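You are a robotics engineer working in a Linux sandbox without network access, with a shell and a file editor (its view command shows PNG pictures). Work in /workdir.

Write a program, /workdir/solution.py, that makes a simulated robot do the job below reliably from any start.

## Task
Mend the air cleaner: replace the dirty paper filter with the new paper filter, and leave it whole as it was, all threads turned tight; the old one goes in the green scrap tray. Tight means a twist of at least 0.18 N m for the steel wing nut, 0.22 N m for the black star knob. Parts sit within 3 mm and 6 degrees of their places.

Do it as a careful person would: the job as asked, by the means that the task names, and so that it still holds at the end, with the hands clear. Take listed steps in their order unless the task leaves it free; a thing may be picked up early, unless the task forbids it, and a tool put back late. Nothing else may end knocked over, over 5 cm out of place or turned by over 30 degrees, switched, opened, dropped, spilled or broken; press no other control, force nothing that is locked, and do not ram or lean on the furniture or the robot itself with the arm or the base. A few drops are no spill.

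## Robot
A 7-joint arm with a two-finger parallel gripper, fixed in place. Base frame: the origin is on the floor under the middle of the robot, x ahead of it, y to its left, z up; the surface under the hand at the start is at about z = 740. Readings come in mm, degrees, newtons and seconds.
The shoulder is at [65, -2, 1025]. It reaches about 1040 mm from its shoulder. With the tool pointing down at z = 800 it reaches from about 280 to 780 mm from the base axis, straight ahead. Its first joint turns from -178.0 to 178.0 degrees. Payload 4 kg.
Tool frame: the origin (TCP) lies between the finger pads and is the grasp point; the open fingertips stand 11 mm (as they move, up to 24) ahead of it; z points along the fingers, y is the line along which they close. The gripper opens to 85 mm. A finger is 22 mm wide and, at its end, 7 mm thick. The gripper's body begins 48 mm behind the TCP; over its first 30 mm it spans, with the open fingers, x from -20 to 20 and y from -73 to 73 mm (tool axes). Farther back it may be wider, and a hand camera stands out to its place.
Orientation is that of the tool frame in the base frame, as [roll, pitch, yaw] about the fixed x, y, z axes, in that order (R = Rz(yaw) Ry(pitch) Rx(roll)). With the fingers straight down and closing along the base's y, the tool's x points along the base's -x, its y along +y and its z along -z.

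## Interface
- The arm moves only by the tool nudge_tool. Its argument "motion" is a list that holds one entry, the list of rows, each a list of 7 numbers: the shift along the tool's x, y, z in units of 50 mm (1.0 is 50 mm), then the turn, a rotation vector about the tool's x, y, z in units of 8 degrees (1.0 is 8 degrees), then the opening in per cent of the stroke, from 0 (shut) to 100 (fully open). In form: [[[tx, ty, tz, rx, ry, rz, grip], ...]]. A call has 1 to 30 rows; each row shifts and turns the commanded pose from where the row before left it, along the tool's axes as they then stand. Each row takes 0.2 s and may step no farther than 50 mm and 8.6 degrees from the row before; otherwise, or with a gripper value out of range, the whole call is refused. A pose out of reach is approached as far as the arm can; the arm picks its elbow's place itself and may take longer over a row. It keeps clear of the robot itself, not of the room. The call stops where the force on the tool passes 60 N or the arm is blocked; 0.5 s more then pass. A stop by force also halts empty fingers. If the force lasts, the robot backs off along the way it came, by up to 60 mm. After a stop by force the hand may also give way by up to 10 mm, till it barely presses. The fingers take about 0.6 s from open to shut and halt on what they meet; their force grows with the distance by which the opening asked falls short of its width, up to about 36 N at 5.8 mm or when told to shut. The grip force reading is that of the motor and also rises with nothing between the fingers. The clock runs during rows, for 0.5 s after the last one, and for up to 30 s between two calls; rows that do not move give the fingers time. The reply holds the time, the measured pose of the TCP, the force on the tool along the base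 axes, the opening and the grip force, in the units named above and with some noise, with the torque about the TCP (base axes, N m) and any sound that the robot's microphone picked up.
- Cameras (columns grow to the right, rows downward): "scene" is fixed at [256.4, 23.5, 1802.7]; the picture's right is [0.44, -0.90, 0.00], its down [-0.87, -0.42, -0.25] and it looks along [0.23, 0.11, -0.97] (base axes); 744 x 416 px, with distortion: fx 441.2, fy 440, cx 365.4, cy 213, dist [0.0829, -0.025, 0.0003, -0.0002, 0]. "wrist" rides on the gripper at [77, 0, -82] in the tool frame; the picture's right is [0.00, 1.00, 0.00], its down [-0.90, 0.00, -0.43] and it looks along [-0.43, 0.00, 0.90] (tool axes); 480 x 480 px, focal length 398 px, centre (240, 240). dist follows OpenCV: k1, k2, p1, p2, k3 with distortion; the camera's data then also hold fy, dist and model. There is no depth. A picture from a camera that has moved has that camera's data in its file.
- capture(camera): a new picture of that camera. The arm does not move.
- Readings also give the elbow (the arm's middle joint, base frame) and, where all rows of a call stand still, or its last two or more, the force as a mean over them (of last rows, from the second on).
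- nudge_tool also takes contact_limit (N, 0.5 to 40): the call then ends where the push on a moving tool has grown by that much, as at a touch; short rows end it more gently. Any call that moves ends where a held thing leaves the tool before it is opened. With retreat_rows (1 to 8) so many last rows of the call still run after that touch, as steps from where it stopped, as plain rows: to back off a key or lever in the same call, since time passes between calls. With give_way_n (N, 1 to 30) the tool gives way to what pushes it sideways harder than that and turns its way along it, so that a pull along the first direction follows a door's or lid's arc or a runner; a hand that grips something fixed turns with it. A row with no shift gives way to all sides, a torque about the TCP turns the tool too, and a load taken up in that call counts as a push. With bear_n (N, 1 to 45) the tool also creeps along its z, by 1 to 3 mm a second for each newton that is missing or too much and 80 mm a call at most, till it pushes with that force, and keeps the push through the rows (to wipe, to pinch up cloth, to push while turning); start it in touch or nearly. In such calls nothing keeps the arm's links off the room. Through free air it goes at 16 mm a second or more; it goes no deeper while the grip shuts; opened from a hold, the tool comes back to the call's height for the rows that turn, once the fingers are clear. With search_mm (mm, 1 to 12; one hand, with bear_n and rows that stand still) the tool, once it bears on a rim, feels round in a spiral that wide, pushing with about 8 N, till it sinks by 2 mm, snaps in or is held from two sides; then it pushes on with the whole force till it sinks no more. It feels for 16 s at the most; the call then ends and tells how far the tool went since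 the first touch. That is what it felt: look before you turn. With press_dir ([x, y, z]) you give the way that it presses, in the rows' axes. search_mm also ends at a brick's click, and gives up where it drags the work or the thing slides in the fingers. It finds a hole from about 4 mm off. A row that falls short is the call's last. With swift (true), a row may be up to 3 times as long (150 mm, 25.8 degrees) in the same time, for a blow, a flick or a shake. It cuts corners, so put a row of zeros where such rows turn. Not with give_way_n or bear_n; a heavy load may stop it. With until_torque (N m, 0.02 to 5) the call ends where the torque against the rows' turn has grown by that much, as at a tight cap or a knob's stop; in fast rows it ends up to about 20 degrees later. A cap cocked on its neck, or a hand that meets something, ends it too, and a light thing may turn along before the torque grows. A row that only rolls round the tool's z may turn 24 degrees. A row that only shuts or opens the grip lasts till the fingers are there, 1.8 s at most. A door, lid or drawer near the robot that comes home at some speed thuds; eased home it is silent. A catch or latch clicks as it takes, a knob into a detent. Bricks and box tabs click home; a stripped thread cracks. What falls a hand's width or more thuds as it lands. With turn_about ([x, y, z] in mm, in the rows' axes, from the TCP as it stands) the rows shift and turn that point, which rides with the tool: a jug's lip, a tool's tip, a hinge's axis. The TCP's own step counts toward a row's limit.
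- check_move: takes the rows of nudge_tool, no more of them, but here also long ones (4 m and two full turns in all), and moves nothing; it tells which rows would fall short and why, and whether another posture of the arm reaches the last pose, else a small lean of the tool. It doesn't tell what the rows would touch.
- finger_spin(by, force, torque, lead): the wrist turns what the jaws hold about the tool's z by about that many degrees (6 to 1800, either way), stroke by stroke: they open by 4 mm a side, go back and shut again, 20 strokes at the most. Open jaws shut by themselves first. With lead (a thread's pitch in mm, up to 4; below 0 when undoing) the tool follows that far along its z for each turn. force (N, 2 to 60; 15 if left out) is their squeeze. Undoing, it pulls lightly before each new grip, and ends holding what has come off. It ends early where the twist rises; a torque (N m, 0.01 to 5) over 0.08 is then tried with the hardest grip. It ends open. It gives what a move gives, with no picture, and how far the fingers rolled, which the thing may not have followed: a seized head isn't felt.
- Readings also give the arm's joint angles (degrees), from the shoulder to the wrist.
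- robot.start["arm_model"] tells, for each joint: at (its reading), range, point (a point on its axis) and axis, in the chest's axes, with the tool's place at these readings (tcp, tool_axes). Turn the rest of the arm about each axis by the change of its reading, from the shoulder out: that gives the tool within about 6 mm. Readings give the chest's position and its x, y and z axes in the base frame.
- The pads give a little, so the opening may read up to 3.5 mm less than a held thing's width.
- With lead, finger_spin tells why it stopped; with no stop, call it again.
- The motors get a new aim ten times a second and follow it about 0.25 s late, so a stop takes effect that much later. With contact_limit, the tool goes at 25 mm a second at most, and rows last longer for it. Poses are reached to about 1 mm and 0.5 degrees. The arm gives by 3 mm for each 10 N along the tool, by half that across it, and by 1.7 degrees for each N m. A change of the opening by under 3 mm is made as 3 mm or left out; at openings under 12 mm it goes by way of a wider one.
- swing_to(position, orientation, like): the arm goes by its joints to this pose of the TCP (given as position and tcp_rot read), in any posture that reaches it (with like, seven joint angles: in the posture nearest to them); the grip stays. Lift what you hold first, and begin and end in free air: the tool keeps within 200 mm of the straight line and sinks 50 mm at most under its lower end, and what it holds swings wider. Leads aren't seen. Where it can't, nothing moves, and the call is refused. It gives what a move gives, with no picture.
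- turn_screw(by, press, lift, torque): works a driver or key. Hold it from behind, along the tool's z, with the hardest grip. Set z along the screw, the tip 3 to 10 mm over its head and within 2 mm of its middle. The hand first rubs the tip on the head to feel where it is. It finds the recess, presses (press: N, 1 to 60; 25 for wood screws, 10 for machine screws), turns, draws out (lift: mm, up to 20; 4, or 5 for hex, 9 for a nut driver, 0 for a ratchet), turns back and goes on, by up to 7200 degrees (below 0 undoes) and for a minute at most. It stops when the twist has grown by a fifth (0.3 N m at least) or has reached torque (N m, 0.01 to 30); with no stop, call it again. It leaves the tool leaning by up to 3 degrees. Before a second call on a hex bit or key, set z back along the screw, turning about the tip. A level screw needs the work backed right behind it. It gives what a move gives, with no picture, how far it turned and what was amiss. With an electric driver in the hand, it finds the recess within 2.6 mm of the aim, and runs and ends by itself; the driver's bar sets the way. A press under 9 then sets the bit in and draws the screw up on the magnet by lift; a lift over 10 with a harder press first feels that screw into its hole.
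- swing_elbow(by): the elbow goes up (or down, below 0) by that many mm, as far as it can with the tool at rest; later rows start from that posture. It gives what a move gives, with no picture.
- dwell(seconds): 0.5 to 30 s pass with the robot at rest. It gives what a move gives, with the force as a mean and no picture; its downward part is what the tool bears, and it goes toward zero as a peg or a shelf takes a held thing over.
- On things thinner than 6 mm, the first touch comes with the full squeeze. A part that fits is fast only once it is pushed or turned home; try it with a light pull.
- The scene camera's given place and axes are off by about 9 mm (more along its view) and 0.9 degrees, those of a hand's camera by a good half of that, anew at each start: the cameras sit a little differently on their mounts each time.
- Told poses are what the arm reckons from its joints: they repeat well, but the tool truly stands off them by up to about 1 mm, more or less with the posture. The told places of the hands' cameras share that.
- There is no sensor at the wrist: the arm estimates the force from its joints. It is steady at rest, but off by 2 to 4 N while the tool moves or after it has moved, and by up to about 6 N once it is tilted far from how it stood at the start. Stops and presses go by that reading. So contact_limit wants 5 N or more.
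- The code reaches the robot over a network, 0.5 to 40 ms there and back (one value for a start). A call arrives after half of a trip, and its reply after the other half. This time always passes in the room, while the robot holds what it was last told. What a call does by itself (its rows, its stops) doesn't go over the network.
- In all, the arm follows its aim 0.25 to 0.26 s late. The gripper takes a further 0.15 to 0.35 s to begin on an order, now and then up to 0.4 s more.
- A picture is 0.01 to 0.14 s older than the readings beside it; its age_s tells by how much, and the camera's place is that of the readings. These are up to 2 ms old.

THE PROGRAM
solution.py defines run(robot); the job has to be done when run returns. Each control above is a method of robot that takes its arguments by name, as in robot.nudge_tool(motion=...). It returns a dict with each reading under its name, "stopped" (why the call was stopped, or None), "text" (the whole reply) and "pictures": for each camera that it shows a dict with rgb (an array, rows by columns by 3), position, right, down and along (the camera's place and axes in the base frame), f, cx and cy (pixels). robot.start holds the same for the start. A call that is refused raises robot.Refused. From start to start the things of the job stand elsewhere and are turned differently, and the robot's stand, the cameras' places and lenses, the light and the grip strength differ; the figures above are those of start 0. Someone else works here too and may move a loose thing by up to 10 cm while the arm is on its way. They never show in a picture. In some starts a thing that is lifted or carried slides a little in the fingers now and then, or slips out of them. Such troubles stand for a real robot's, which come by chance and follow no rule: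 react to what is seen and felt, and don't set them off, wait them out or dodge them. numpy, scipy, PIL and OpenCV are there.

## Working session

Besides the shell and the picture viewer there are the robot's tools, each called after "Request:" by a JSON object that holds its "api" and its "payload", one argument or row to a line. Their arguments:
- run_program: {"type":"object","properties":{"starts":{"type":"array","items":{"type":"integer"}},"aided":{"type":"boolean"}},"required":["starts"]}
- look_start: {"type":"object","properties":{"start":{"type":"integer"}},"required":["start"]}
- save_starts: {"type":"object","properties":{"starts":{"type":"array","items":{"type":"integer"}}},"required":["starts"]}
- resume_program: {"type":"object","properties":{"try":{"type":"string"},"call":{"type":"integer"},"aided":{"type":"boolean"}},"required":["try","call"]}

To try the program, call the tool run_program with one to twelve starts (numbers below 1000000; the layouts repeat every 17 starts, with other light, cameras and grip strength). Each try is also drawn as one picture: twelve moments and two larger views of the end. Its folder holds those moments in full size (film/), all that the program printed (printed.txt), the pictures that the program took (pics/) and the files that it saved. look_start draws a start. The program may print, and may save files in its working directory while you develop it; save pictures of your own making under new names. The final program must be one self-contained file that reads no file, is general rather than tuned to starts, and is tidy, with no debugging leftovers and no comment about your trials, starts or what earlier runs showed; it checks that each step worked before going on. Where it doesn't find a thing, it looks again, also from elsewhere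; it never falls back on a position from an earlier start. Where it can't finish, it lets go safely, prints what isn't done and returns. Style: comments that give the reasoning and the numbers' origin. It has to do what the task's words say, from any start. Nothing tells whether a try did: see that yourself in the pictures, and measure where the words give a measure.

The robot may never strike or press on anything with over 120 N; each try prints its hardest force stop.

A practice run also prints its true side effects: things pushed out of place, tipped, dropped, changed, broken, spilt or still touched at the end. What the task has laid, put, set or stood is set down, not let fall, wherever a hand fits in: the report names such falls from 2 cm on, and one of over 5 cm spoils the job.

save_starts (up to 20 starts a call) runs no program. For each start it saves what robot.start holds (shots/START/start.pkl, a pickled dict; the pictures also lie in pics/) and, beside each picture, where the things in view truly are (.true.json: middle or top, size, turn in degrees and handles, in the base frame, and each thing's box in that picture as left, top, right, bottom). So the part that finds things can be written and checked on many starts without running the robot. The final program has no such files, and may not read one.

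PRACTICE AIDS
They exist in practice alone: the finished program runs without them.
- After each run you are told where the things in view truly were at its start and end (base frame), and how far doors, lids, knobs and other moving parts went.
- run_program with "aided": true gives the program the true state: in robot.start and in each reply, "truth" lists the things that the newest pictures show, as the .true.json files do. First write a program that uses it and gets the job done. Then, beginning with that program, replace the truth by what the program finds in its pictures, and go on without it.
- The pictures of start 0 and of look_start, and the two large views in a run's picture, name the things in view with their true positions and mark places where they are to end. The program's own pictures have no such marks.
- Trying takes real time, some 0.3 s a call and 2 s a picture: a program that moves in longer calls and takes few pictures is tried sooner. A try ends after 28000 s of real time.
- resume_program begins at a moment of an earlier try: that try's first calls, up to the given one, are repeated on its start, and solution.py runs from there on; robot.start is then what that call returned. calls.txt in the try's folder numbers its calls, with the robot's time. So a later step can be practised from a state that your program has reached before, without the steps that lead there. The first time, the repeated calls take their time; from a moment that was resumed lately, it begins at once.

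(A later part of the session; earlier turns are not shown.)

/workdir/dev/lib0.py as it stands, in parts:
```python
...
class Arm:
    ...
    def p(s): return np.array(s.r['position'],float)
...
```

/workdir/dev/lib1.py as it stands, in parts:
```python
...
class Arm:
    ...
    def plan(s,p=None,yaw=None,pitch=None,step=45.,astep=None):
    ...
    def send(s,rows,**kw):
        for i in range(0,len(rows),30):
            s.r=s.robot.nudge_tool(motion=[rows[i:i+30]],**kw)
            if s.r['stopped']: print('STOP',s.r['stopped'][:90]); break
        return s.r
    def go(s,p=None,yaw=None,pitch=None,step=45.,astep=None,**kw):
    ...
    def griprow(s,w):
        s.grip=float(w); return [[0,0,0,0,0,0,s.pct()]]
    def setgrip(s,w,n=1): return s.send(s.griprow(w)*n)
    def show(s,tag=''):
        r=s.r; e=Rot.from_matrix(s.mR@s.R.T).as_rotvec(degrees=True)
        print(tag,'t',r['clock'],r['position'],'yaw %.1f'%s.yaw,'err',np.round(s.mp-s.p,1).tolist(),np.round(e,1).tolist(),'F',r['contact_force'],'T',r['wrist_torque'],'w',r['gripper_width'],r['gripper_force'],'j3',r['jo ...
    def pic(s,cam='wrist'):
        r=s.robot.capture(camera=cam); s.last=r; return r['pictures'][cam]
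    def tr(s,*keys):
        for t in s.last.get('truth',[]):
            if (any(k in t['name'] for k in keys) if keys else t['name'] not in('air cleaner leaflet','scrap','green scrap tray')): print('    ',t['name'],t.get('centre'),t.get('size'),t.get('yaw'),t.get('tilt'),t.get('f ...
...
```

```bash
cd /workdir; d=$(ls -d runs/* | tail -1); cat $d/printed.txt | cut -c1-170 | head -48; tail -1 $d/calls.txt
```

```text
 t 519.7 [666.1, 325.2, 886.0] yaw -88.1 err [0.0, 0.0, 0.0] [0.0, 0.0, 0.0] F [-1.1, 0.4, 1.4] T [-0.13, -0.38, 0.06] w 0.0 27.8 j3 -27.5 j7 52.3 
press t 521.1 [558.0, 221.0, 889.0] yaw -88.1 err [8.0, 11.0, 4.0] [1.0, -1.3, 0.5] F [21.5, 21.6, -0.8] T [-0.29, 0.06, 0.09] w 0.0 27.4 j3 -32.1 j7 50.9 
turned t 524.8 [540.7, 199.5, 889.2] yaw -270.0 err [-9.3, -10.5, 4.2] [0.1, 0.6, -0.2] F [-20.3, -13.6, 13.5] T [0.14, -0.07, -0.02] w 0.0 27.8 j3 16.1 j7 -103.3 
pull t 525.9 [540.7, 199.5, 889.2] yaw -270.0 err [-9.3, -10.5, -0.2] [0.1, 0.6, -0.3] F [-18.8, -13.3, 7.2] T [0.11, -0.13, -0.08] w 0.0 27.4 j3 16.1 j7 -103.3 
     steel wing nut [381.0, 281.0, 748.0] [37.0, 17.0, 16.0] -2.0 0 [740.0, 756.0]
STOP stopped in row 6: the force on the tool changed by as much as was asked; the commanded pos
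back t 531.8 [543.9, 196.0, 890.5] yaw -90.0 err [-6.1, -14.0, 2.3] [-0.2, 0.3, -0.5] F [2.3, -4.8, 7.6] T [-0.2, -0.1, -0.04] w 0.0 28.0 j3 -29.1 j7 51.0 
turned t 536.6 [536.0, 219.5, 888.9] yaw -270.0 err [-14.0, 9.5, 0.7] [0.4, 0.5, 1.5] F [-4.4, 26.0, 2.1] T [-0.41, -0.12, 0.24] w 0.0 26.8 j3 16.1 j7 -103.3 
STOP stopped in row 3: the force on the tool changed by as much as was asked; the commanded pos
pull t 538.0 [536.2, 219.5, 888.4] yaw -270.0 err [-13.8, 9.5, 0.0] [0.4, 0.6, 1.6] F [0.1, 1.7, 1.4] T [-0.06, -0.23, -0.16] w 0.0 27.6 j3 16.1 j7 -103.3 
     steel wing nut [381.0, 281.0, 748.0] [37.0, 17.0, 16.0] -2.0 0 [740.0, 756.0]
STOP stopped in row 15: the held thing left the tool; the commanded pose is now the measured on
turned t 553.5 [548.4, 196.3, 890.7] yaw -270.5 err [-1.6, -13.7, 3.1] [0.1, -0.1, -0.0] F [1.1, -0.6, 0.9] T [-0.05, -0.12, 0.0] w 0.0 29.0 j3 17.3 j7 -102.6 
clock: 553.5
position: [548.4, 196.3, 890.7]
tcp_rot: [-179.9, 0.1, -90.5]
contact_force: [1.1, -0.6, 0.9]
wrist_torque: [-0.05, -0.12, 0.0]
gripper_width: 0.0
gripper_force: 29.0
joint angles: [32.0, 37.7, 17.3, 83.7, -12.1, 60.3, -102.6]
elbow: [282.9, 132.1, 1356.8]
joints allow a turn about the tool's z of: [110.0, -330.0]
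chest position: [-0.0, -0.0, 1024.8]
chest axes: [[1.0, 0.0001, 0.0], [-0.0001, 1.0, 0.0], [0.0, 0.0, 1.0]]
stops so far: 2, the hardest at 79 N
stopped in row 15: the held thing left the tool; the commanded pose is now the measured one
     steel wing nut [381.0, 281.0, 748.0] [37.0, 17.0, 16.0] -2.0 0 [740.0, 756.0]
regrip t 558.8 [548.5, 196.2, 890.7] yaw -90.5 err [-1.5, -13.8, 3.1] [-0.2, -0.2, 0.4] F [1.0, -0.9, 0.6] T [-0.19, 0.13, 0.15] w 0.0 29.1 j3 -28.1 j7 52.0 
-93.5 [-0.21, -0.22, -0.12] 0.0 []
-96.5 [-0.19, 0.06, -0.13] 0.0 []
-99.5 [-0.07, -0.21, -0.05] 0.0 []
-102.5 [0.02, -0.22, 0.14] 0.0 []
-105.5 [-0.24, -0.17, 0.09] 0.0 []
     steel wing nut [381.0, 281.0, 748.0] [37.0, 17.0, 16.0] -2.0 0 [740.0, 756.0]
-108.5 [0.14, -0.03, 0.08] 0.0 []
-111.5 [0.14, 0.2, 0.05] 0.0 []
-114.5 [0.1, -0.26, 0.19] 0.0 []
-117.5 [-0.05, -0.44, 0.06] 0.0 []
-120.5 [0.14, -0.03, 0.01] 0.0 []
     steel wing nut [381.0, 281.0, 748.0] [37.0, 17.0, 16.0] -2.0 0 [740.0, 756.0]
-123.5 [-0.02, 0.25, -0.01] 0.0 []
-126.5 [-0.04, 0.17, 0.21] 0.0 []
-129.5 [-0.07, 0.05, 0.07] 0.0 []
-132.5 [0.02, -0.05, 0.13] 0.0 []
-135.5 [-0.2, 0.21, 0.03] 0.0 []
     steel wing nut [381.0, 281.0, 748.0] [37.0, 17.0, 16.0] -2.0 0 [740.0, 756.0]
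-138.5 [0.03, 0.14, 0.0] 0.0 []
357 580.6 s capture
```

```bash
cd /workdir; ls runs/011_start0/film runs/011_start0/pics | head -40; paste <(sed -n 234,262p runs/010_start0/calls.txt) <(sed -n 234,262p runs/011_start0/calls.txt) <(sed -n 234,262p runs/009_start0/calls.txt)
```

```text
runs/011_start0/film:
00_423s.png
01_445s.png
02_445s.png
03_468s.png
04_493s.png
05_493s.png
06_520s.png
07_520s.png
08_548s.png
09_578s.png
10_578s.png
11_581s.png

runs/011_start0/pics:
357_wrist.json
357_wrist.png
361_wrist.json
361_wrist.png
367_wrist.json
367_wrist.png
372_wrist.json
372_wrist.png
379_wrist.json
379_wrist.png
385_wrist.json
385_wrist.png
391_wrist.json
391_wrist.png
397_wrist.json
397_wrist.png
403_wrist.json
403_wrist.png
410_wrist.json
410_wrist.png
234 422.5 s nudge_tool	234 422.5 s nudge_tool	234 422.5 s nudge_tool
235 422.5 s capture	235 422.5 s capture	235 422.5 s capture
236 424.5 s nudge_tool	236 424.5 s nudge_tool	236 424.6 s nudge_tool
237 425.3 s nudge_tool	237 425.3 s nudge_tool	237 426.5 s nudge_tool
238 426.0 s nudge_tool	238 426.0 s nudge_tool	238 427.8 s nudge_tool
239 426.9 s nudge_tool	239 426.9 s nudge_tool	239 427.8 s capture
240 428.7 s nudge_tool	240 428.7 s nudge_tool	240 429.8 s nudge_tool
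241 428.7 s capture	241 428.7 s capture	241 429.8 s capture
242 430.3 s nudge_tool	242 430.1 s nudge_tool	242 431.7 s nudge_tool
243 431.4 s nudge_tool	243 431.1 s nudge_tool	243 433.0 s nudge_tool
244 432.7 s nudge_tool	244 432.1 s nudge_tool	244 433.0 s capture
245 433.8 s nudge_tool	245 433.1 s nudge_tool	245 436.9 s nudge_tool
246 434.9 s nudge_tool	246 434.1 s nudge_tool	246 438.0 s nudge_tool
247 436.0 s nudge_tool	247 435.1 s nudge_tool	247 438.0 s capture
248 437.4 s nudge_tool	248 436.1 s nudge_tool	248 439.2 s nudge_tool
249 438.3 s nudge_tool	249 437.0 s nudge_tool	249 439.2 s capture
250 438.3 s capture	250 437.1 s capture	250 440.7 s nudge_tool
251 440.2 s nudge_tool	251 438.1 s nudge_tool	251 440.7 s capture
252 441.5 s nudge_tool	252 439.1 s nudge_tool	252 442.6 s nudge_tool
253 441.5 s capture	253 439.1 s capture	253 443.9 s nudge_tool
254 444.2 s nudge_tool	254 440.3 s nudge_tool	254 443.9 s capture
255 445.1 s nudge_tool	255 441.8 s nudge_tool	255 445.4 s nudge_tool
256 445.1 s capture	256 441.9 s capture	256 446.9 s nudge_tool
257 446.1 s nudge_tool	257 442.8 s nudge_tool	257 447.6 s nudge_tool
258 446.1 s capture	258 442.8 s capture	258 447.6 s capture
259 447.5 s nudge_tool	259 445.0 s nudge_tool	259 451.7 s nudge_tool
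260 447.5 s capture	260 445.0 s capture	260 451.7 s capture
261 449.5 s nudge_tool	261 447.7 s nudge_tool	261 452.6 s nudge_tool
262 451.1 s nudge_tool	262 449.2 s nudge_tool	262 453.5 s nudge_tool
```

View /workdir/runs/011_start0/film.png

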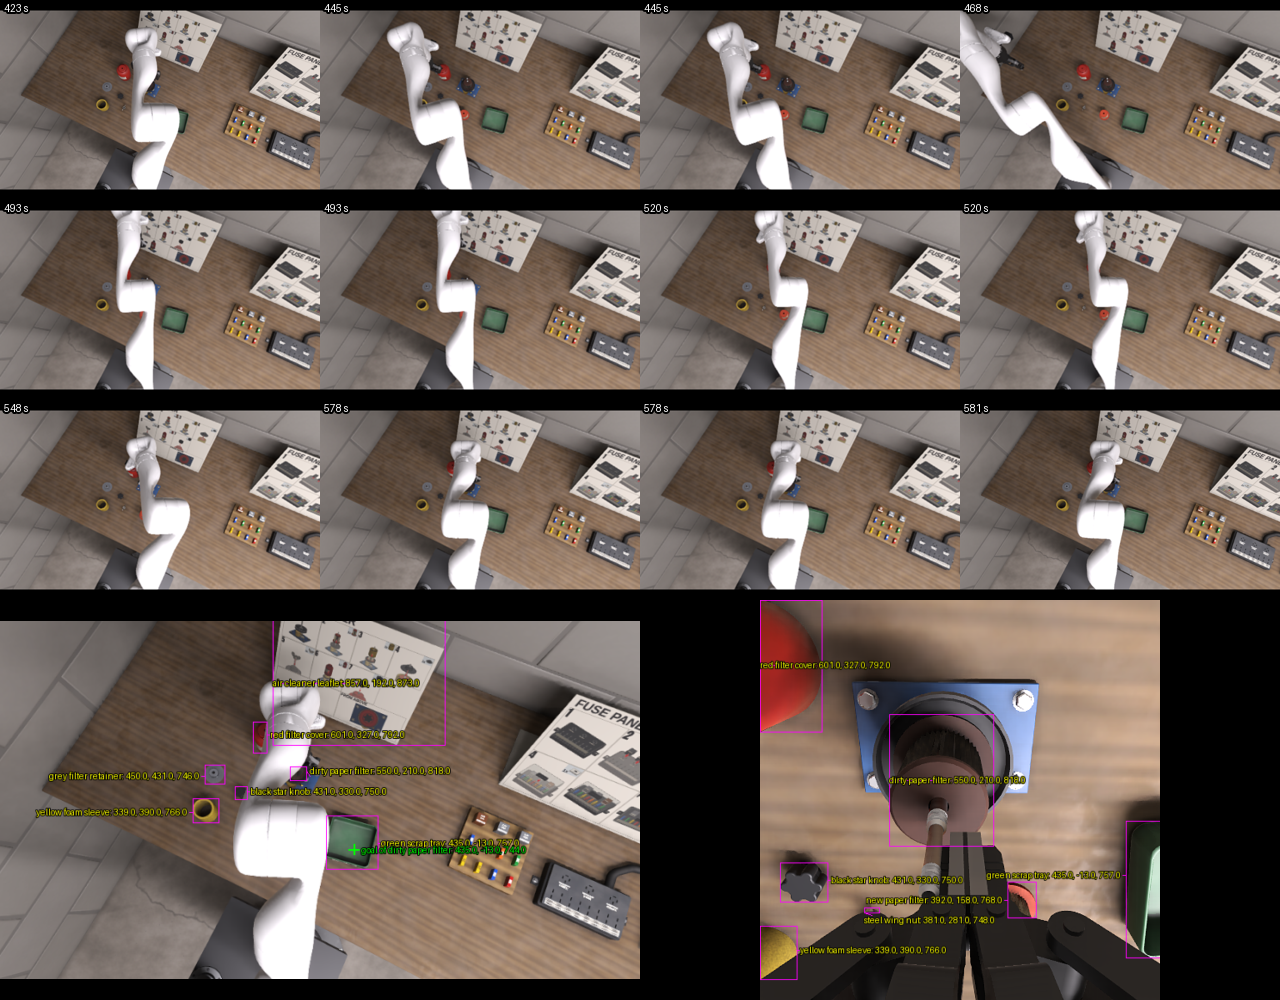

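```bash
cd /workdir; cat dev/lib1.py > solution.py; cat >> solution.py <<'E'
def snd(a): return [k for k in a.r['text'].split('\n')[10:] if 'chest' not in k and 'joints' not in k]
def myaw(a):
    R=a.mR; y=np.degrees(np.arctan2(-R[1,0],-R[0,0])); return y+360*round((a.yaw-y)/360)
def profile(a,name,n,d):
    a.go(yaw=a.yaw+30,astep=4); a.show('undone')
    for i in range(n):
        a.go(yaw=a.yaw-d); print('P %.0f %.1f'%(a.yaw,myaw(a)-a.yaw),a.r['wrist_torque'][2],a.r['gripper_width'],snd(a))
        if i%10==9: a.pic(); a.tr(name)
def run(robot):
    a=Arm(robot); a.show()
    k=[t for t in robot.start['truth'] if 'knob' in t['name']][0]['centre']; x,y=k[:2]
    a.grip=45
    a.go([x,y,1000],-150); a.z(923,step=20); a.setgrip(0)
    if abs(y-210)<1:
        profile(a,'knob',50,3); return
    for i in range(20):
        y0=a.yaw
        a.setgrip(0)
        a.go(yaw=-30,astep=13)
        z=a.p[2]+(a.yaw-y0)/360
        if i>=9:
            a.z(z+5,step=1.5,contact_limit=8); a.show('pull')
            if not a.r['stopped']: break
        a.z(z)
        a.send(a.griprow(42)+a.plan(yaw=-270,astep=13))
    a.z(960); a.go([430,330,960],-90); a.z(780); a.z(755,step=1.5,contact_limit=6)
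    a.setgrip(85); a.z(980)
    a.go([x,y,980],-180); a.z(862,step=15); a.setgrip(0); a.z(990,step=15)
    a.go([560,370,990]); a.z(830); a.z(800,step=2,contact_limit=6); a.setgrip(85); a.z(950)
    a.grip=50; a.go([x,y,950]); a.z(885,step=15); a.setgrip(0)
    profile(a,'nut',50,3)
E
```

```text
(no output)
```

Request:
{"api": "run_program", "payload": {
  "starts": [0,7],
  "aided": true
}}

```text
start 0: the program ran to its end; ended at 47 s after 59 calls; force stops 0; side effects: ac knob is still touched; picture: runs/012_start0/film.png
truly, at the start (base frame, mm): new paper filter middle [392.0, 158.0, 768.0], turned 170.0 degrees; red filter cover middle [550.0, 210.0, 842.0], turned -90.0 degrees; black star knob middle [550.0, 210.0, 904.0], turned -90.0 degrees; scrap top [435.0, -13.0, 744.0], turned -80.0 degrees
truly, at the end (base frame, mm): new paper filter middle [392.0, 158.0, 768.0], turned 170.0 degrees; red filter cover middle [550.0, 210.0, 842.0], turned -90.0 degrees; black star knob middle [550.0, 210.0, 904.0], turned -134.0 degrees; scrap top [435.0, -13.0, 744.0], turned -80.0 degrees; green scrap tray middle [435.0, -13.0, 757.0], turned -80.0 degrees; air cleaner leaflet middle [857.0, 192.0, 873.0], turned -89.0 degrees
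 t 0.0 [199.3, 318.9, 1152.7] yaw 0.1 err [0.0, 0.0, 0.0] [0.0, 0.0, 0.0] F [0.0, -0.1, 0.2] T [0.08, -0.03, -0.04] w 85.3 0.0 j3 -1.2 j7 113.8 
undone t 9.6 [549.6, 209.8, 923.3] yaw -120.0 err [-0.4, -0.0, 0.2] [-0.2, 0.1, -0.3] F [0.6, 1.4, 1.1] T [-0.21, -0.03, -0.11] w 29.1 35.8 j3 24.1 j7 48.6 
P -123 0.2 0.01 29.1 []
P -126 -0.3 0.01 29.1 []
P -129 -0.2 0.06 29.1 []
P -132 -0.2 0.02 29.1 []
P -135 0.0 -0.04 29.1 []
P -138 0.1 -0.14 29.1 []
P -141 0.2 -0.01 29.1 []
P -144 -0.1 0.14 29.1 []
P -147 -0.1 0.27 29.6 []
P -150 0.1 -0.23 29.6 []
     black star knob [550.0, 210.0, 904.0] [34.0, 29.0, 20.0] -90.0 0 [894.0, 914.0]
P -153 0.4 0.08 29.6 []
P -156 0.3 0.04 29.6 []
P -159 0.6 0.01 29.6 []
P -162 0.5 0.58 29.6 []
P -165 0.6 0.2 29.6 []
P -168 0.8 0.61 29.6 []
P -171 0.9 0.41 29.6 []
P -174 1.0 0.36 29.6 []
P -177 1.1 0.67 29.6 []
P -180 1.3 0.62 29.6 []
     black star knob [550.0, 210.0, 904.0] [34.0, 29.0, 20.0] -118.0 0 [894.0, 914.0]
P -183 1.5 0.78 29.6 []
P -186 1.3 0.81 29.6 []
P -189 1.5 0.79 29.9 []
P -192 1.4 0.95 30.4 []
P -195 1.5 0.66 31.2 []
P -198 1.4 0.79 31.7 []
P -201 1.2 0.74 32.5 []
P -204 1.1 0.7 32.8 []
P -207 1.4 0.53 33.3 []
P -210 0.6 0.48 33.5 []
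     black star knob [550.0, 210.0, 904.0] [34.0, 29.0, 20.0] -128.0 0 [894.0, 914.0]
P -213 0.9 0.33 33.5 []
P -216 0.9 0.3 34.1 []
P -219 0.7 0.36 34.1 []
P -222 0.6 0.21 34.1 []
P -225 0.5 0.31 33.5 []
P -228 0.1 0.3 33.5 []
P -231 0.1 -0.05 33.3 []
P -234 0.0 -0.05 32.8 []
P -237 -0.5 -0.48 32.0 []
P -240 -0.2 -0.07 31.7 []
     black star knob [550.0, 210.0, 904.0] [34.0, 29.0, 20.0] -129.0 0 [894.0, 914.0]
P -243 -0.3 -0.16 30.7 []
P -246 -0.4 -0.34 29.9 []
P -249 0.7 0.21 29.6 []
P -252 1.8 0.78 29.6 []
P -255 1.7 0.71 29.6 []
P -258 1.5 1.0 30.4 []
P -261 1.5 0.87 30.7 []
P -264 1.5 0.87 31.7 []
P -267 1.1 0.68 32.5 []
P -270 0.9 0.69 32.8 []
     black star knob [550.0, 210.0, 904.0] [34.0, 29.0, 20.0] -134.0 0 [894.0, 914.0]

start 7: the program ran to its end; ended at 190 s after 116 calls; force stops 0; side effects: ac wing is still touched; picture: runs/012_start7/film.png
truly, at the start (base frame, mm): new paper filter middle [377.0, 141.0, 768.0], turned 67.0 degrees; red filter cover middle [550.0, 110.0, 842.0], turned -90.0 degrees; black star knob middle [550.0, 110.0, 904.0], turned -90.0 degrees; scrap top [460.0, -127.0, 744.0], turned -116.0 degrees; green scrap tray middle [460.0, -127.0, 757.0], turned -116.0 degrees; yellow fuse middle [519.0, -407.0, 762.0], turned -90.0 degrees; yellow fuse middle [519.0, -449.0, 762.0], turned -90.0 degrees; blue fuse middle [581.0, -407.0, 762.0], turned -90.0 degrees; blue fuse middle [519.0, -491.0, 762.0], turned -90.0 degrees; green fuse middle [581.0, -449.0, 762.0], turned -90.0 degrees
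truly, at the end (base frame, mm): new paper filter middle [377.0, 141.0, 768.0], turned 67.0 degrees; yellow foam sleeve middle [550.0, 110.0, 820.0], turned -90.0 degrees; grey filter retainer middle [550.0, 110.0, 852.0], turned -90.0 degrees; red filter cover middle [560.0, 370.0, 792.0], turned -90.0 degrees; steel wing nut middle [550.0, 110.0, 867.0], turned -90.0 degrees; dirty paper filter middle [550.0, 110.0, 818.0], turned -90.0 degrees; scrap top [460.0, -127.0, 744.0], turned -116.0 degrees; air cleaner leaflet middle [826.0, 48.0, 873.0], turned -73.0 degrees; green scrap tray middle [460.0, -127.0, 757.0], turned -116.0 degrees
 t 0.0 [391.6, -240.9, 1116.3] yaw -360.0 err [0.0, 0.0, 0.0] [0.0, 0.0, 0.0] F [-0.2, 0.0, 0.1] T [-0.01, -0.03, 0.0] w 85.2 0.0 j3 32.1 j7 -136.3 
pull t 116.1 [550.7, 110.4, 934.3] yaw -30.0 err [0.5, 0.3, -0.2] [0.2, -0.2, -0.1] F [-1.1, -0.7, -1.0] T [0.09, -0.17, -0.04] w 29.4 35.0 j3 -45.2 j7 114.2 
STOP stopped in row 10: the force on the tool changed by as much as was asked; the commanded po
STOP stopped in row 12: the force on the tool changed by as much as was asked; the commanded po
undone t 154.2 [549.9, 110.3, 885.7] yaw -150.0 err [-0.0, 0.1, 0.6] [0.0, 0.0, -0.2] F [-1.1, -0.5, 0.7] T [-0.02, -0.16, -0.01] w 36.9 34.5 j3 -13.7 j7 9.4 
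P -153 0.1 0.07 36.9 []
P -156 0.3 0.15 36.9 []
P -159 0.1 0.18 36.9 []
P -162 0.4 0.22 36.9 []
P -165 0.4 0.21 36.9 []
P -168 0.4 0.23 36.9 []
P -171 0.4 0.2 36.9 []
P -174 0.5 0.36 36.9 []
P -177 0.5 0.41 36.9 []
P -180 0.8 0.34 36.9 []
     steel wing nut [550.0, 110.0, 867.0] [37.0, 17.0, 16.0] -88.0 0 [859.0, 875.0]
P -183 0.7 0.3 36.9 []
P -186 0.9 0.27 36.9 []
P -189 0.6 0.12 36.9 []
P -192 0.1 0.16 36.9 []
P -195 0.3 0.08 36.3 []
P -198 0.3 0.0 36.0 []
P -201 0.1 -0.1 35.6 []
P -204 -0.2 -0.13 34.7 []
P -207 -0.4 -0.13 34.1 []
P -210 -0.5 -0.27 33.2 []
     steel wing nut [550.0, 110.0, 867.0] [37.0, 17.0, 16.0] -90.0 0 [859.0, 875.0]
P -213 -0.4 -0.31 32.5 []
P -216 -0.4 -0.07 14.9 []
P -219 0.3 -0.04 14.3 []
P -222 0.0 -0.1 14.3 []
P -225 0.2 -0.08 14.3 []
P -228 0.1 -0.07 14.3 []
P -231 0.2 0.02 14.3 []
P -234 0.4 0.09 14.9 []
P -237 0.4 0.06 14.9 []
P -240 0.3 0.09 14.9 []
     steel wing nut [550.0, 110.0, 867.0] [37.0, 17.0, 16.0] -78.0 0 [859.0, 875.0]
P -243 0.5 0.12 14.9 []
P -246 0.2 0.01 14.9 []
P -249 0.5 0.11 15.2 []
P -252 0.3 0.07 15.2 []
P -255 0.5 0.09 15.2 []
P -258 0.4 0.17 15.5 []
P -261 0.2 0.13 15.5 []
P -264 0.3 0.02 15.5 []
P -267 0.4 0.12 15.2 []
P -270 0.3 0.03 15.2 []
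     steel wing nut [550.0, 110.0, 867.0] [37.0, 17.0, 16.0] -81.0 0 [859.0, 875.0]
P -273 0.2 -0.01 15.2 []
P -276 -0.1 -0.01 14.9 []
P -279 0.0 -0.02 14.3 []
P -282 0.0 0.04 14.3 []
P -285 0.5 0.15 14.3 []
P -288 0.5 0.41 14.3 []
P -291 0.8 0.32 14.3 []
P -294 0.9 0.38 14.3 []
P -297 0.9 0.53 14.3 []
P -300 1.8 0.78 14.9 []
     steel wing nut [550.0, 110.0, 867.0] [37.0, 17.0, 16.0] -90.0 0 [859.0, 875.0]
```

```bash
cd /workdir; for d in $(ls -d runs/* | tail -2); do echo $d; ls -l --time-style=full-iso $d/solution.py $d/printed.txt; cat $d/printed.txt | cut -c1-120 | sed 's/ \[\]//' | tr '\n' ';'; tail -1 $d/calls.txt; done
```

```text
runs/012_start0
-rw-r--r-- 1 agent agent 1945 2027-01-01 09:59:43.671242694 +0000 runs/012_start0/printed.txt
-rw-r--r-- 1 agent agent 5485 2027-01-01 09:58:27.030381093 +0000 runs/012_start0/solution.py
 t 0.0 [199.3, 318.9, 1152.7] yaw 0.1 err [0.0, 0.0, 0.0] [0.0, 0.0, 0.0] F [0.0, -0.1, 0.2] T [0.08, -0.03, -0.04] w 85;undone t 9.6 [549.6, 209.8, 923.3] yaw -120.0 err [-0.4, -0.0, 0.2] [-0.2, 0.1, -0.3] F [0.6, 1.4, 1.1] T [-0.21, -0.03,;P -123 0.2 0.01 29.1;P -126 -0.3 0.01 29.1;P -129 -0.2 0.06 29.1;P -132 -0.2 0.02 29.1;P -135 0.0 -0.04 29.1;P -138 0.1 -0.14 29.1;P -141 0.2 -0.01 29.1;P -144 -0.1 0.14 29.1;P -147 -0.1 0.27 29.6;P -150 0.1 -0.23 29.6;     black star knob [550.0, 210.0, 904.0] [34.0, 29.0, 20.0] -90.0 0 [894.0, 914.0];P -153 0.4 0.08 29.6;P -156 0.3 0.04 29.6;P -159 0.6 0.01 29.6;P -162 0.5 0.58 29.6;P -165 0.6 0.2 29.6;P -168 0.8 0.61 29.6;P -171 0.9 0.41 29.6;P -174 1.0 0.36 29.6;P -177 1.1 0.67 29.6;P -180 1.3 0.62 29.6;     black star knob [550.0, 210.0, 904.0] [34.0, 29.0, 20.0] -118.0 0 [894.0, 914.0];P -183 1.5 0.78 29.6;P -186 1.3 0.81 29.6;P -189 1.5 0.79 29.9;P -192 1.4 0.95 30.4;P -195 1.5 0.66 31.2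;P -198 1.4 0.79 31.7;P -201 1.2 0.74 32.5;P -204 1.1 0.7 32.8;P -207 1.4 0.53 33.3;P -210 0.6 0.48 33.5;     black star knob [550.0, 210.0, 904.0] [34.0, 29.0, 20.0] -128.0 0 [894.0, 914.0];P -213 0.9 0.33 33.5;P -216 0.9 0.3 34.1;P -219 0.7 0.36 34.1;P -222 0.6 0.21 34.1;P -225 0.5 0.31 33.5;P -228 0.1 0.3 33.5;P -231 0.1 -0.05 33.3;P -234 0.0 -0.05 32.8;P -237 -0.5 -0.48 32.0;P -240 -0.2 -0.07 31.7;     black star knob [550.0, 210.0, 904.0] [34.0, 29.0, 20.0] -129.0 0 [894.0, 914.0];P -243 -0.3 -0.16 30.7;P -246 -0.4 -0.34 29.9;P -249 0.7 0.21 29.6;P -252 1.8 0.78 29.6;P -255 1.7 0.71 29.6;P -258 1.5 1.0 30.4;P -261 1.5 0.87 30.7;P -264 1.5 0.87 31.7;P -267 1.1 0.68 32.5;P -270 0.9 0.69 32.8;     black star knob [550.0, 210.0, 904.0] [34.0, 29.0, 20.0] -134.0 0 [894.0, 914.0];59 47.3 s capture
runs/012_start7
-rw-r--r-- 1 agent agent 2293 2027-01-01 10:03:13.363252718 +0000 runs/012_start7/printed.txt
-rw-r--r-- 1 agent agent 5485 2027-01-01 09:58:25.988214880 +0000 runs/012_start7/solution.py
 t 0.0 [391.6, -240.9, 1116.3] yaw -360.0 err [0.0, 0.0, 0.0] [0.0, 0.0, 0.0] F [-0.2, 0.0, 0.1] T [-0.01, -0.03, 0.0] w;pull t 116.1 [550.7, 110.4, 934.3] yaw -30.0 err [0.5, 0.3, -0.2] [0.2, -0.2, -0.1] F [-1.1, -0.7, -1.0] T [0.09, -0.17,;STOP stopped in row 10: the force on the tool changed by as much as was asked; the commanded po;STOP stopped in row 12: the force on the tool changed by as much as was asked; the commanded po;undone t 154.2 [549.9, 110.3, 885.7] yaw -150.0 err [-0.0, 0.1, 0.6] [0.0, 0.0, -0.2] F [-1.1, -0.5, 0.7] T [-0.02, -0.1;P -153 0.1 0.07 36.9;P -156 0.3 0.15 36.9;P -159 0.1 0.18 36.9;P -162 0.4 0.22 36.9;P -165 0.4 0.21 36.9;P -168 0.4 0.23 36.9;P -171 0.4 0.2 36.9;P -174 0.5 0.36 36.9;P -177 0.5 0.41 36.9;P -180 0.8 0.34 36.9;     steel wing nut [550.0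, 110.0, 867.0] [37.0, 17.0, 16.0] -88.0 0 [859.0, 875.0];P -183 0.7 0.3 36.9;P -186 0.9 0.27 36.9;P -189 0.6 0.12 36.9;P -192 0.1 0.16 36.9;P -195 0.3 0.08 36.3;P -198 0.3 0.0 36.0;P -201 0.1 -0.1 35.6;P -204 -0.2 -0.13 34.7;P -207 -0.4 -0.13 34.1;P -210 -0.5 -0.27 33.2;     steel wing nut [550.0, 110.0, 867.0] [37.0, 17.0, 16.0] -90.0 0 [859.0, 875.0];P -213 -0.4 -0.31 32.5;P -216 -0.4 -0.07 14.9;P -219 0.3 -0.04 14.3;P -222 0.0 -0.1 14.3;P -225 0.2 -0.08 14.3;P -228 0.1 -0.07 14.3;P -231 0.2 0.02 14.3;P -234 0.4 0.09 14.9;P -237 0.4 0.06 14.9;P -240 0.3 0.09 14.9;     steel wing nut [550.0, 110.0, 867.0] [37.0, 17.0, 16.0] -78.0 0 [859.0, 875.0];P -243 0.5 0.12 14.9;P -246 0.2 0.01 14.9;P -249 0.5 0.11 15.2;P -252 0.3 0.07 15.2;P -255 0.5 0.09 15.2;P -258 0.4 0.17 15.5;P -261 0.2 0.13 15.5;P -264 0.3 0.02 15.5;P -267 0.4 0.12 15.2;P -270 0.3 0.03 15.2;     steel wing nut [550.0, 110.0, 867.0] [37.0, 17.0, 16.0] -81.0 0 [859.0, 875.0];P -273 0.2 -0.01 15.2;P -276 -0.1 -0.01 14.9;P -279 0.0 -0.02 14.3;P -282 0.0 0.04 14.3;P -285 0.5 0.15 14.3;P -288 0.5 0.41 14.3;P -291 0.8 0.32 14.3;P -294 0.9 0.38 14.3;P -297 0.9 0.53 14.3;P -300 1.8 0.78 14.9;     steel wing nut [550.0, 110.0, 867.0] [37.0, 17.0, 16.0] -90.0 0 [859.0, 875.0];116 190.3 s capture
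```

```bash
cd /workdir; cat > dev/geo.py <<'E'
import numpy as np, cv2, json, glob
from scipy.spatial.transform import Rotation as Rot
from scipy.optimize import least_squares
from scipy.ndimage import map_coordinates
def load(f):
    c=json.load(open(f[:-4]+'.json')); c['rgb']=cv2.imread(f)[...,::-1].copy()
    c['img']=cv2.GaussianBlur(c['rgb'].astype(np.float32),(0,0),0.7); c['file']=f; return c
def pose(c,d):
    R=np.array([c['right'],c['down'],c['along']]).T
    return np.array(c['position'])+R@d[:3], R@Rot.from_rotvec(d[3:6],degrees=True).as_matrix()
def proj(c,d,P):
    p,R=pose(c,d); q=(P-p)@R
    return q[...,:2]/q[...,2:]*c['f']+[c['cx']-0.5,c['cy']-0.5]
def back(c,d,uv,z):
    p,R=pose(c,d); v=R@np.array([(uv[0]+.5-c['cx'])/c['f'],(uv[1]+.5-c['cy'])/c['f'],1]); return p+v*(z-p[2])/v[2]
def edges(c,uv,n,reach):
    t=np.arange(-reach-.5,reach+.51,0.5)
    q=uv[:,None]+n[:,None]*t[None,:,None]
    v=cv2.remap(c['img'],q[...,0].astype(np.float32),q[...,1].astype(np.float32),cv2.INTER_CUBIC,borderMode=cv2.BORDER_REPLICATE)
    g=np.linalg.norm(v[:,2:]-v[:,:-2],axis=2); t=t[1:-1]
    i=np.clip(np.argmax(g*np.exp(-.5*(t/reach)**2),1),1,len(t)-2); k=np.arange(len(uv))
    a,b,e=g[k,i-1],g[k,i],g[k,i+1]
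    ok=(b>=a)&(b>=e)&(b>4)&(uv.min(1)>4)&(uv.max(1)<475)
    return t[i]+0.25*(a-e)/np.minimum(a-2*b+e,-1e-6)*ok, ok*np.minimum(b/15,1)
def draw(c,pts,s=3,box=None):
    m=cv2.resize(c['rgb'][...,::-1],None,fx=s,fy=s,interpolation=cv2.INTER_CUBIC)
    for u,v in pts:
        if abs(u)<1e4 and abs(v)<1e4: cv2.circle(m,(int(round((u+.5)*s-.5)),int(round((v+.5)*s-.5))),1,(0,255,0),-1)
    if box is None:
        lo=np.clip(pts.min(0)-12,0,479); hi=np.clip(pts.max(0)+12,0,479); box=(*lo,*hi)
    x0,y0,x1,y1=[int(v*s) for v in box]
    return m[y0:y1,x0:x1][::-1,::-1]
def sheet(ims,out,W=1800):
    rows=[[]]
    for m in ims:
        if sum(k.shape[1] for k in rows[-1])+m.shape[1]>W and rows[-1]: rows.append([])
        rows[-1].append(m)
    R=[]
    for r in rows:
        h=max(m.shape[0] for m in r); m=np.hstack([np.pad(m,((0,h-m.shape[0]),(0,0),(0,0))) for m in r]); R.append(m)
    w=max(m.shape[1] for m in R)
    cv2.imwrite(out,np.vstack([np.pad(m,((0,0),(0,w-m.shape[1]),(0,0))) for m in R]))
E
cat > /tmp/t.py <<'E'
import sys; sys.path.insert(0,'dev')
from geo import *
# bolt centroids as a first calibration
fs=['runs/002_start0/pics/%03d_wrist.png'%i for i in (0,26,28,31,34,38)]+['runs/006_start0/pics/%03d_wrist.png'%i for i in (113,116,126,128,131)]+['runs/005_start0/pics/%03d_wrist.png'%i for i in (56,74,76,88)]
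d=np.zeros(6)
for f in fs:
    c=load(f); im=c['img']; blue=(im[...,2]-im[...,0]>0.25*im[...,2])&(im[...,2]>40)
    n,l,st,ce=cv2.connectedComponentsWithStats((~blue).astype(np.uint8))
    print(f[-30:],[np.round(back(c,d,ce[i],748)[:2]-[550,210],1).tolist() for i in range(1,n) if 60<st[i,4]<1500 and np.linalg.norm(back(c,d,ce[i],748)[:2]-[550,210])<80])
E
python3 /tmp/t.py
```

```text
/002_start0/pics/000_wrist.png []
/002_start0/pics/026_wrist.png [[-32.9, -50.8], [-32.8, 51.1]]
/002_start0/pics/028_wrist.png [[-31.4, -54.1], [25.8, -54.1]]
/002_start0/pics/031_wrist.png [[-30.8, 53.7]]
/002_start0/pics/034_wrist.png [[-34.7, -50.9], [-34.5, 50.2]]
/002_start0/pics/038_wrist.png [[-37.4, -51.2]]
/006_start0/pics/113_wrist.png [[32.3, 49.2], [32.1, -51.8]]
/006_start0/pics/116_wrist.png [[31.4, 50.2], [31.2, -51.4]]
/006_start0/pics/126_wrist.png [[31.9, 49.9], [31.5, -51.6]]
/006_start0/pics/128_wrist.png [[-28.4, 54.5], [28.6, 54.3]]
/006_start0/pics/131_wrist.png [[-34.0, -50.1], [-33.7, 50.7]]
/005_start0/pics/056_wrist.png [[26.7, -54.4], [-29.8, -54.2]]
/005_start0/pics/074_wrist.png [[-31.9, 53.0]]
/005_start0/pics/076_wrist.png [[-32.3, 52.8], [24.8, 52.2]]
/005_start0/pics/088_wrist.png [[-28.6, 54.4], [28.5, 54.2]]
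```

```bash
cd /workdir && ls && ls dev runs && cat dev/lib1.py && cat dev/geo.py
```

```text
dev
pics
runs
shots
solution.py
start0
dev:
geo.py
lib0.py
lib1.py
mont.py
zoom.py

runs:
002_start0
003_start0
004_start0
005_start0
006_start0
007_start0
008_start0
009_start0
010_start0
011_start0
012_start0
012_start7
import numpy as np, cv2, json, pickle
from scipy.spatial.transform import Rotation as Rot
def rot_of(r): return Rot.from_euler('xyz', r['tcp_rot'], degrees=True).as_matrix()
def down(yaw=0.0, pitch=0.0):
    return Rot.from_euler('z', yaw, degrees=True).as_matrix() @ Rot.from_euler('y', -pitch, degrees=True).as_matrix() @ np.diag([-1.,1,-1])
def tip(w): return float(np.interp(w,[0,17,30.4,42.4,55.1,68.4,85.3],[24.1,24.1,23.6,22.3,20.2,16.7,10.9]))
class Arm:
    def __init__(s, robot, grip=None):
        s.robot=robot; s.r=robot.start; s.grip=s.r['gripper_width'] if grip is None else grip
        s.p=s.mp; s.goal=s.mp; s.pitch=0.
        R=s.mR; y=np.degrees(np.arctan2(-R[1,0],-R[0,0]))
        g=s.r['joint angles'][6]-180+np.degrees(np.arctan2(s.p[1],s.p[0]))
        s.yaw=y+360*round((g-y)/360); s.R=R
    @property
    def mp(s): return np.array(s.r['position'],float)
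    @property
    def mR(s): return rot_of(s.r)
    def pct(s,w=None): return float(np.clip((s.grip if w is None else w)/85.3*100,0,100))
    def plan(s,p=None,yaw=None,pitch=None,step=45.,astep=None):
        p=s.p if p is None else np.array(p,float); yaw=s.yaw if yaw is None else yaw; pitch=s.pitch if pitch is None else pitch
        if astep is not None and astep>8.5:
            n=int(np.ceil(abs(yaw-s.yaw)/astep)); d=(s.yaw-yaw)/n
            s.R=s.R@Rot.from_euler('z',s.yaw-yaw,degrees=True).as_matrix(); s.yaw=yaw
            return [[0,0,0,0,0,d/8,s.pct()]]*n
        if astep is None: astep=7.8
        n=int(max(1,np.ceil(np.linalg.norm(p-s.p)/step),np.ceil(np.hypot(yaw-s.yaw,pitch-s.pitch)/astep)))
        out=[];p0,y0,t0=s.p,s.yaw,s.pitch
        for i in range(1,n+1):
            f=i/n; q=p0+(p-p0)*f; Q=down(y0+(yaw-y0)*f,t0+(pitch-t0)*f)
            out.append([float(v) for v in [*(s.R.T@(q-s.p)/50),*(Rot.from_matrix(s.R.T@Q).as_rotvec(degrees=True)/8),s.pct()]])
            s.p,s.R=q,Q
        s.yaw,s.pitch=yaw,pitch
        return out
    def send(s,rows,**kw):
        for i in range(0,len(rows),30):
            s.r=s.robot.nudge_tool(motion=[rows[i:i+30]],**kw)
            if s.r['stopped']: print('STOP',s.r['stopped'][:90]); break
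        return s.r
    def go(s,p=None,yaw=None,pitch=None,step=45.,astep=None,**kw):
        p0=s.p.copy(); y0=s.yaw
        if p is not None: s.goal=np.array(p,float)
        s.send(s.plan(p,yaw,pitch,step,astep),**kw)
        if not s.r['stopped'] and p is not None and np.linalg.norm(s.r['contact_force'])<3.5:
            s.p=s.p+0.3*(s.mp-s.p); s.R=Rot.from_rotvec(0.3*Rot.from_matrix(s.mR@s.R.T).as_rotvec()).as_matrix()@s.R
        if s.r['stopped']:
            d=s.p-p0; n=np.linalg.norm(d)
            if n>1e-6: s.p=p0+d/n*((s.mp-p0)@d/n)
            if s.yaw!=y0:
                R=s.mR; y=np.degrees(np.arctan2(-R[1,0],-R[0,0]))
                g=s.r['joint angles'][6]-180+np.degrees(np.arctan2(s.p[1],s.p[0]))
                s.yaw=y+360*round((g-y)/360); s.R=down(s.yaw,s.pitch)
        return s.r
    def z(s,z,**kw): return s.go([s.goal[0],s.goal[1],z],**kw)
    def griprow(s,w):
        s.grip=float(w); return [[0,0,0,0,0,0,s.pct()]]
    def setgrip(s,w,n=1): return s.send(s.griprow(w)*n)
    def show(s,tag=''):
        r=s.r; e=Rot.from_matrix(s.mR@s.R.T).as_rotvec(degrees=True)
        print(tag,'t',r['clock'],r['position'],'yaw %.1f'%s.yaw,'err',np.round(s.mp-s.p,1).tolist(),np.round(e,1).tolist(),'F',r['contact_force'],'T',r['wrist_torque'],'w',r['gripper_width'],r['gripper_force'],'j3',r['joint angles'][2],'j7',r['joint angles'][6], r.get('sound',''))
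    def pic(s,cam='wrist'):
        r=s.robot.capture(camera=cam); s.last=r; return r['pictures'][cam]
    def tr(s,*keys):
        for t in s.last.get('truth',[]):
            if (any(k in t['name'] for k in keys) if keys else t['name'] not in('air cleaner leaflet','scrap','green scrap tray')): print('    ',t['name'],t.get('centre'),t.get('size'),t.get('yaw'),t.get('tilt'),t.get('foot_top_z'))
CAM=np.array([77.,0,-82]); ALONG=np.array([-0.428,0,0.904])
def look_pose(target,dist,R):
    return np.array(target,float)-R@(CAM+ALONG*dist)
import numpy as np, cv2, json, glob
from scipy.spatial.transform import Rotation as Rot
from scipy.optimize import least_squares
from scipy.ndimage import map_coordinates
def load(f):
    c=json.load(open(f[:-4]+'.json')); c['rgb']=cv2.imread(f)[...,::-1].copy()
    c['img']=cv2.GaussianBlur(c['rgb'].astype(np.float32),(0,0),0.7); c['file']=f; return c
def pose(c,d):
    R=np.array([c['right'],c['down'],c['along']]).T
    return np.array(c['position'])+R@d[:3], R@Rot.from_rotvec(d[3:6],degrees=True).as_matrix()
def proj(c,d,P):
    p,R=pose(c,d); q=(P-p)@R
    return q[...,:2]/q[...,2:]*c['f']+[c['cx']-0.5,c['cy']-0.5]
def back(c,d,uv,z):
    p,R=pose(c,d); v=R@np.array([(uv[0]+.5-c['cx'])/c['f'],(uv[1]+.5-c['cy'])/c['f'],1]); return p+v*(z-p[2])/v[2]
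def edges(c,uv,n,reach):
    t=np.arange(-reach-.5,reach+.51,0.5)
    q=uv[:,None]+n[:,None]*t[None,:,None]
    v=cv2.remap(c['img'],q[...,0].astype(np.float32),q[...,1].astype(np.float32),cv2.INTER_CUBIC,borderMode=cv2.BORDER_REPLICATE)
    g=np.linalg.norm(v[:,2:]-v[:,:-2],axis=2); t=t[1:-1]
    i=np.clip(np.argmax(g*np.exp(-.5*(t/reach)**2),1),1,len(t)-2); k=np.arange(len(uv))
    a,b,e=g[k,i-1],g[k,i],g[k,i+1]
    ok=(b>=a)&(b>=e)&(b>4)&(uv.min(1)>4)&(uv.max(1)<475)
    return t[i]+0.25*(a-e)/np.minimum(a-2*b+e,-1e-6)*ok, ok*np.minimum(b/15,1)
def draw(c,pts,s=3,box=None):
    m=cv2.resize(c['rgb'][...,::-1],None,fx=s,fy=s,interpolation=cv2.INTER_CUBIC)
    for u,v in pts:
        if abs(u)<1e4 and abs(v)<1e4: cv2.circle(m,(int(round((u+.5)*s-.5)),int(round((v+.5)*s-.5))),1,(0,255,0),-1)
    if box is None:
        lo=np.clip(pts.min(0)-12,0,479); hi=np.clip(pts.max(0)+12,0,479); box=(*lo,*hi)
    x0,y0,x1,y1=[int(v*s) for v in box]
    return m[y0:y1,x0:x1][::-1,::-1]
def sheet(ims,out,W=1800):
    rows=[[]]
    for m in ims:
        if sum(k.shape[1] for k in rows[-1])+m.shape[1]>W and rows[-1]: rows.append([])
        rows[-1].append(m)
    R=[]
    for r in rows:
        h=max(m.shape[0] for m in r); m=np.hstack([np.pad(m,((0,h-m.shape[0]),(0,0),(0,0))) for m in r]); R.append(m)
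    w=max(m.shape[1] for m in R)
    cv2.imwrite(out,np.vstack([np.pad(m,((0,0),(0,w-m.shape[1]),(0,0))) for m in R]))
```

```bash
cd /workdir && cat shots/0/pics/*scene*.true.json | head -150; ls shots/0/pics; cat shots/0/pics/000_wrist.json; nproc; free -g
```

```text
{"time_s": 0.0, "things": [{"name": "new paper filter", "centre": [392.0, 158.0, 768.0], "size": [58.0, 58.0, 56.0], "yaw": 170.0, "tilt": 0, "foot_top_z": [740.0, 796.0], "box": [324, 230, 348, 255]}, {"name": "red filter cover", "centre": [550.0, 210.0, 842.0], "size": [72.0, 72.0, 104.0], "yaw": -90.0, "tilt": 0, "foot_top_z": [790.0, 894.0], "box": [326, 147, 359, 187]}, {"name": "black star knob", "centre": [550.0, 210.0, 904.0], "size": [34.0, 29.0, 20.0], "yaw": -90.0, "tilt": 0, "foot_top_z": [894.0, 914.0], "box": [335, 147, 349, 164]}, {"name": "scrap", "top": [435.0, -13.0, 744.0], "size": [124.0, 114.0], "yaw": -80.0}]}000_scene.json
000_scene.png
000_scene.true.json
000_wrist.json
000_wrist.png
000_wrist.true.json
{"position": [122.7, 318.8, 1234.2], "right": [-0.0009, 1.0, -0.0007], "down": [0.9037, 0.0012, 0.4282], "along": [0.4282, -0.0002, -0.9037], "f": 398.5, "cx": 240.0, "cy": 240.0, "age_s": 0.034}2
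               total        used        free      shared  buff/cache   available
Mem:               3           0           3           0           0           3
Swap:              0           0           0
```

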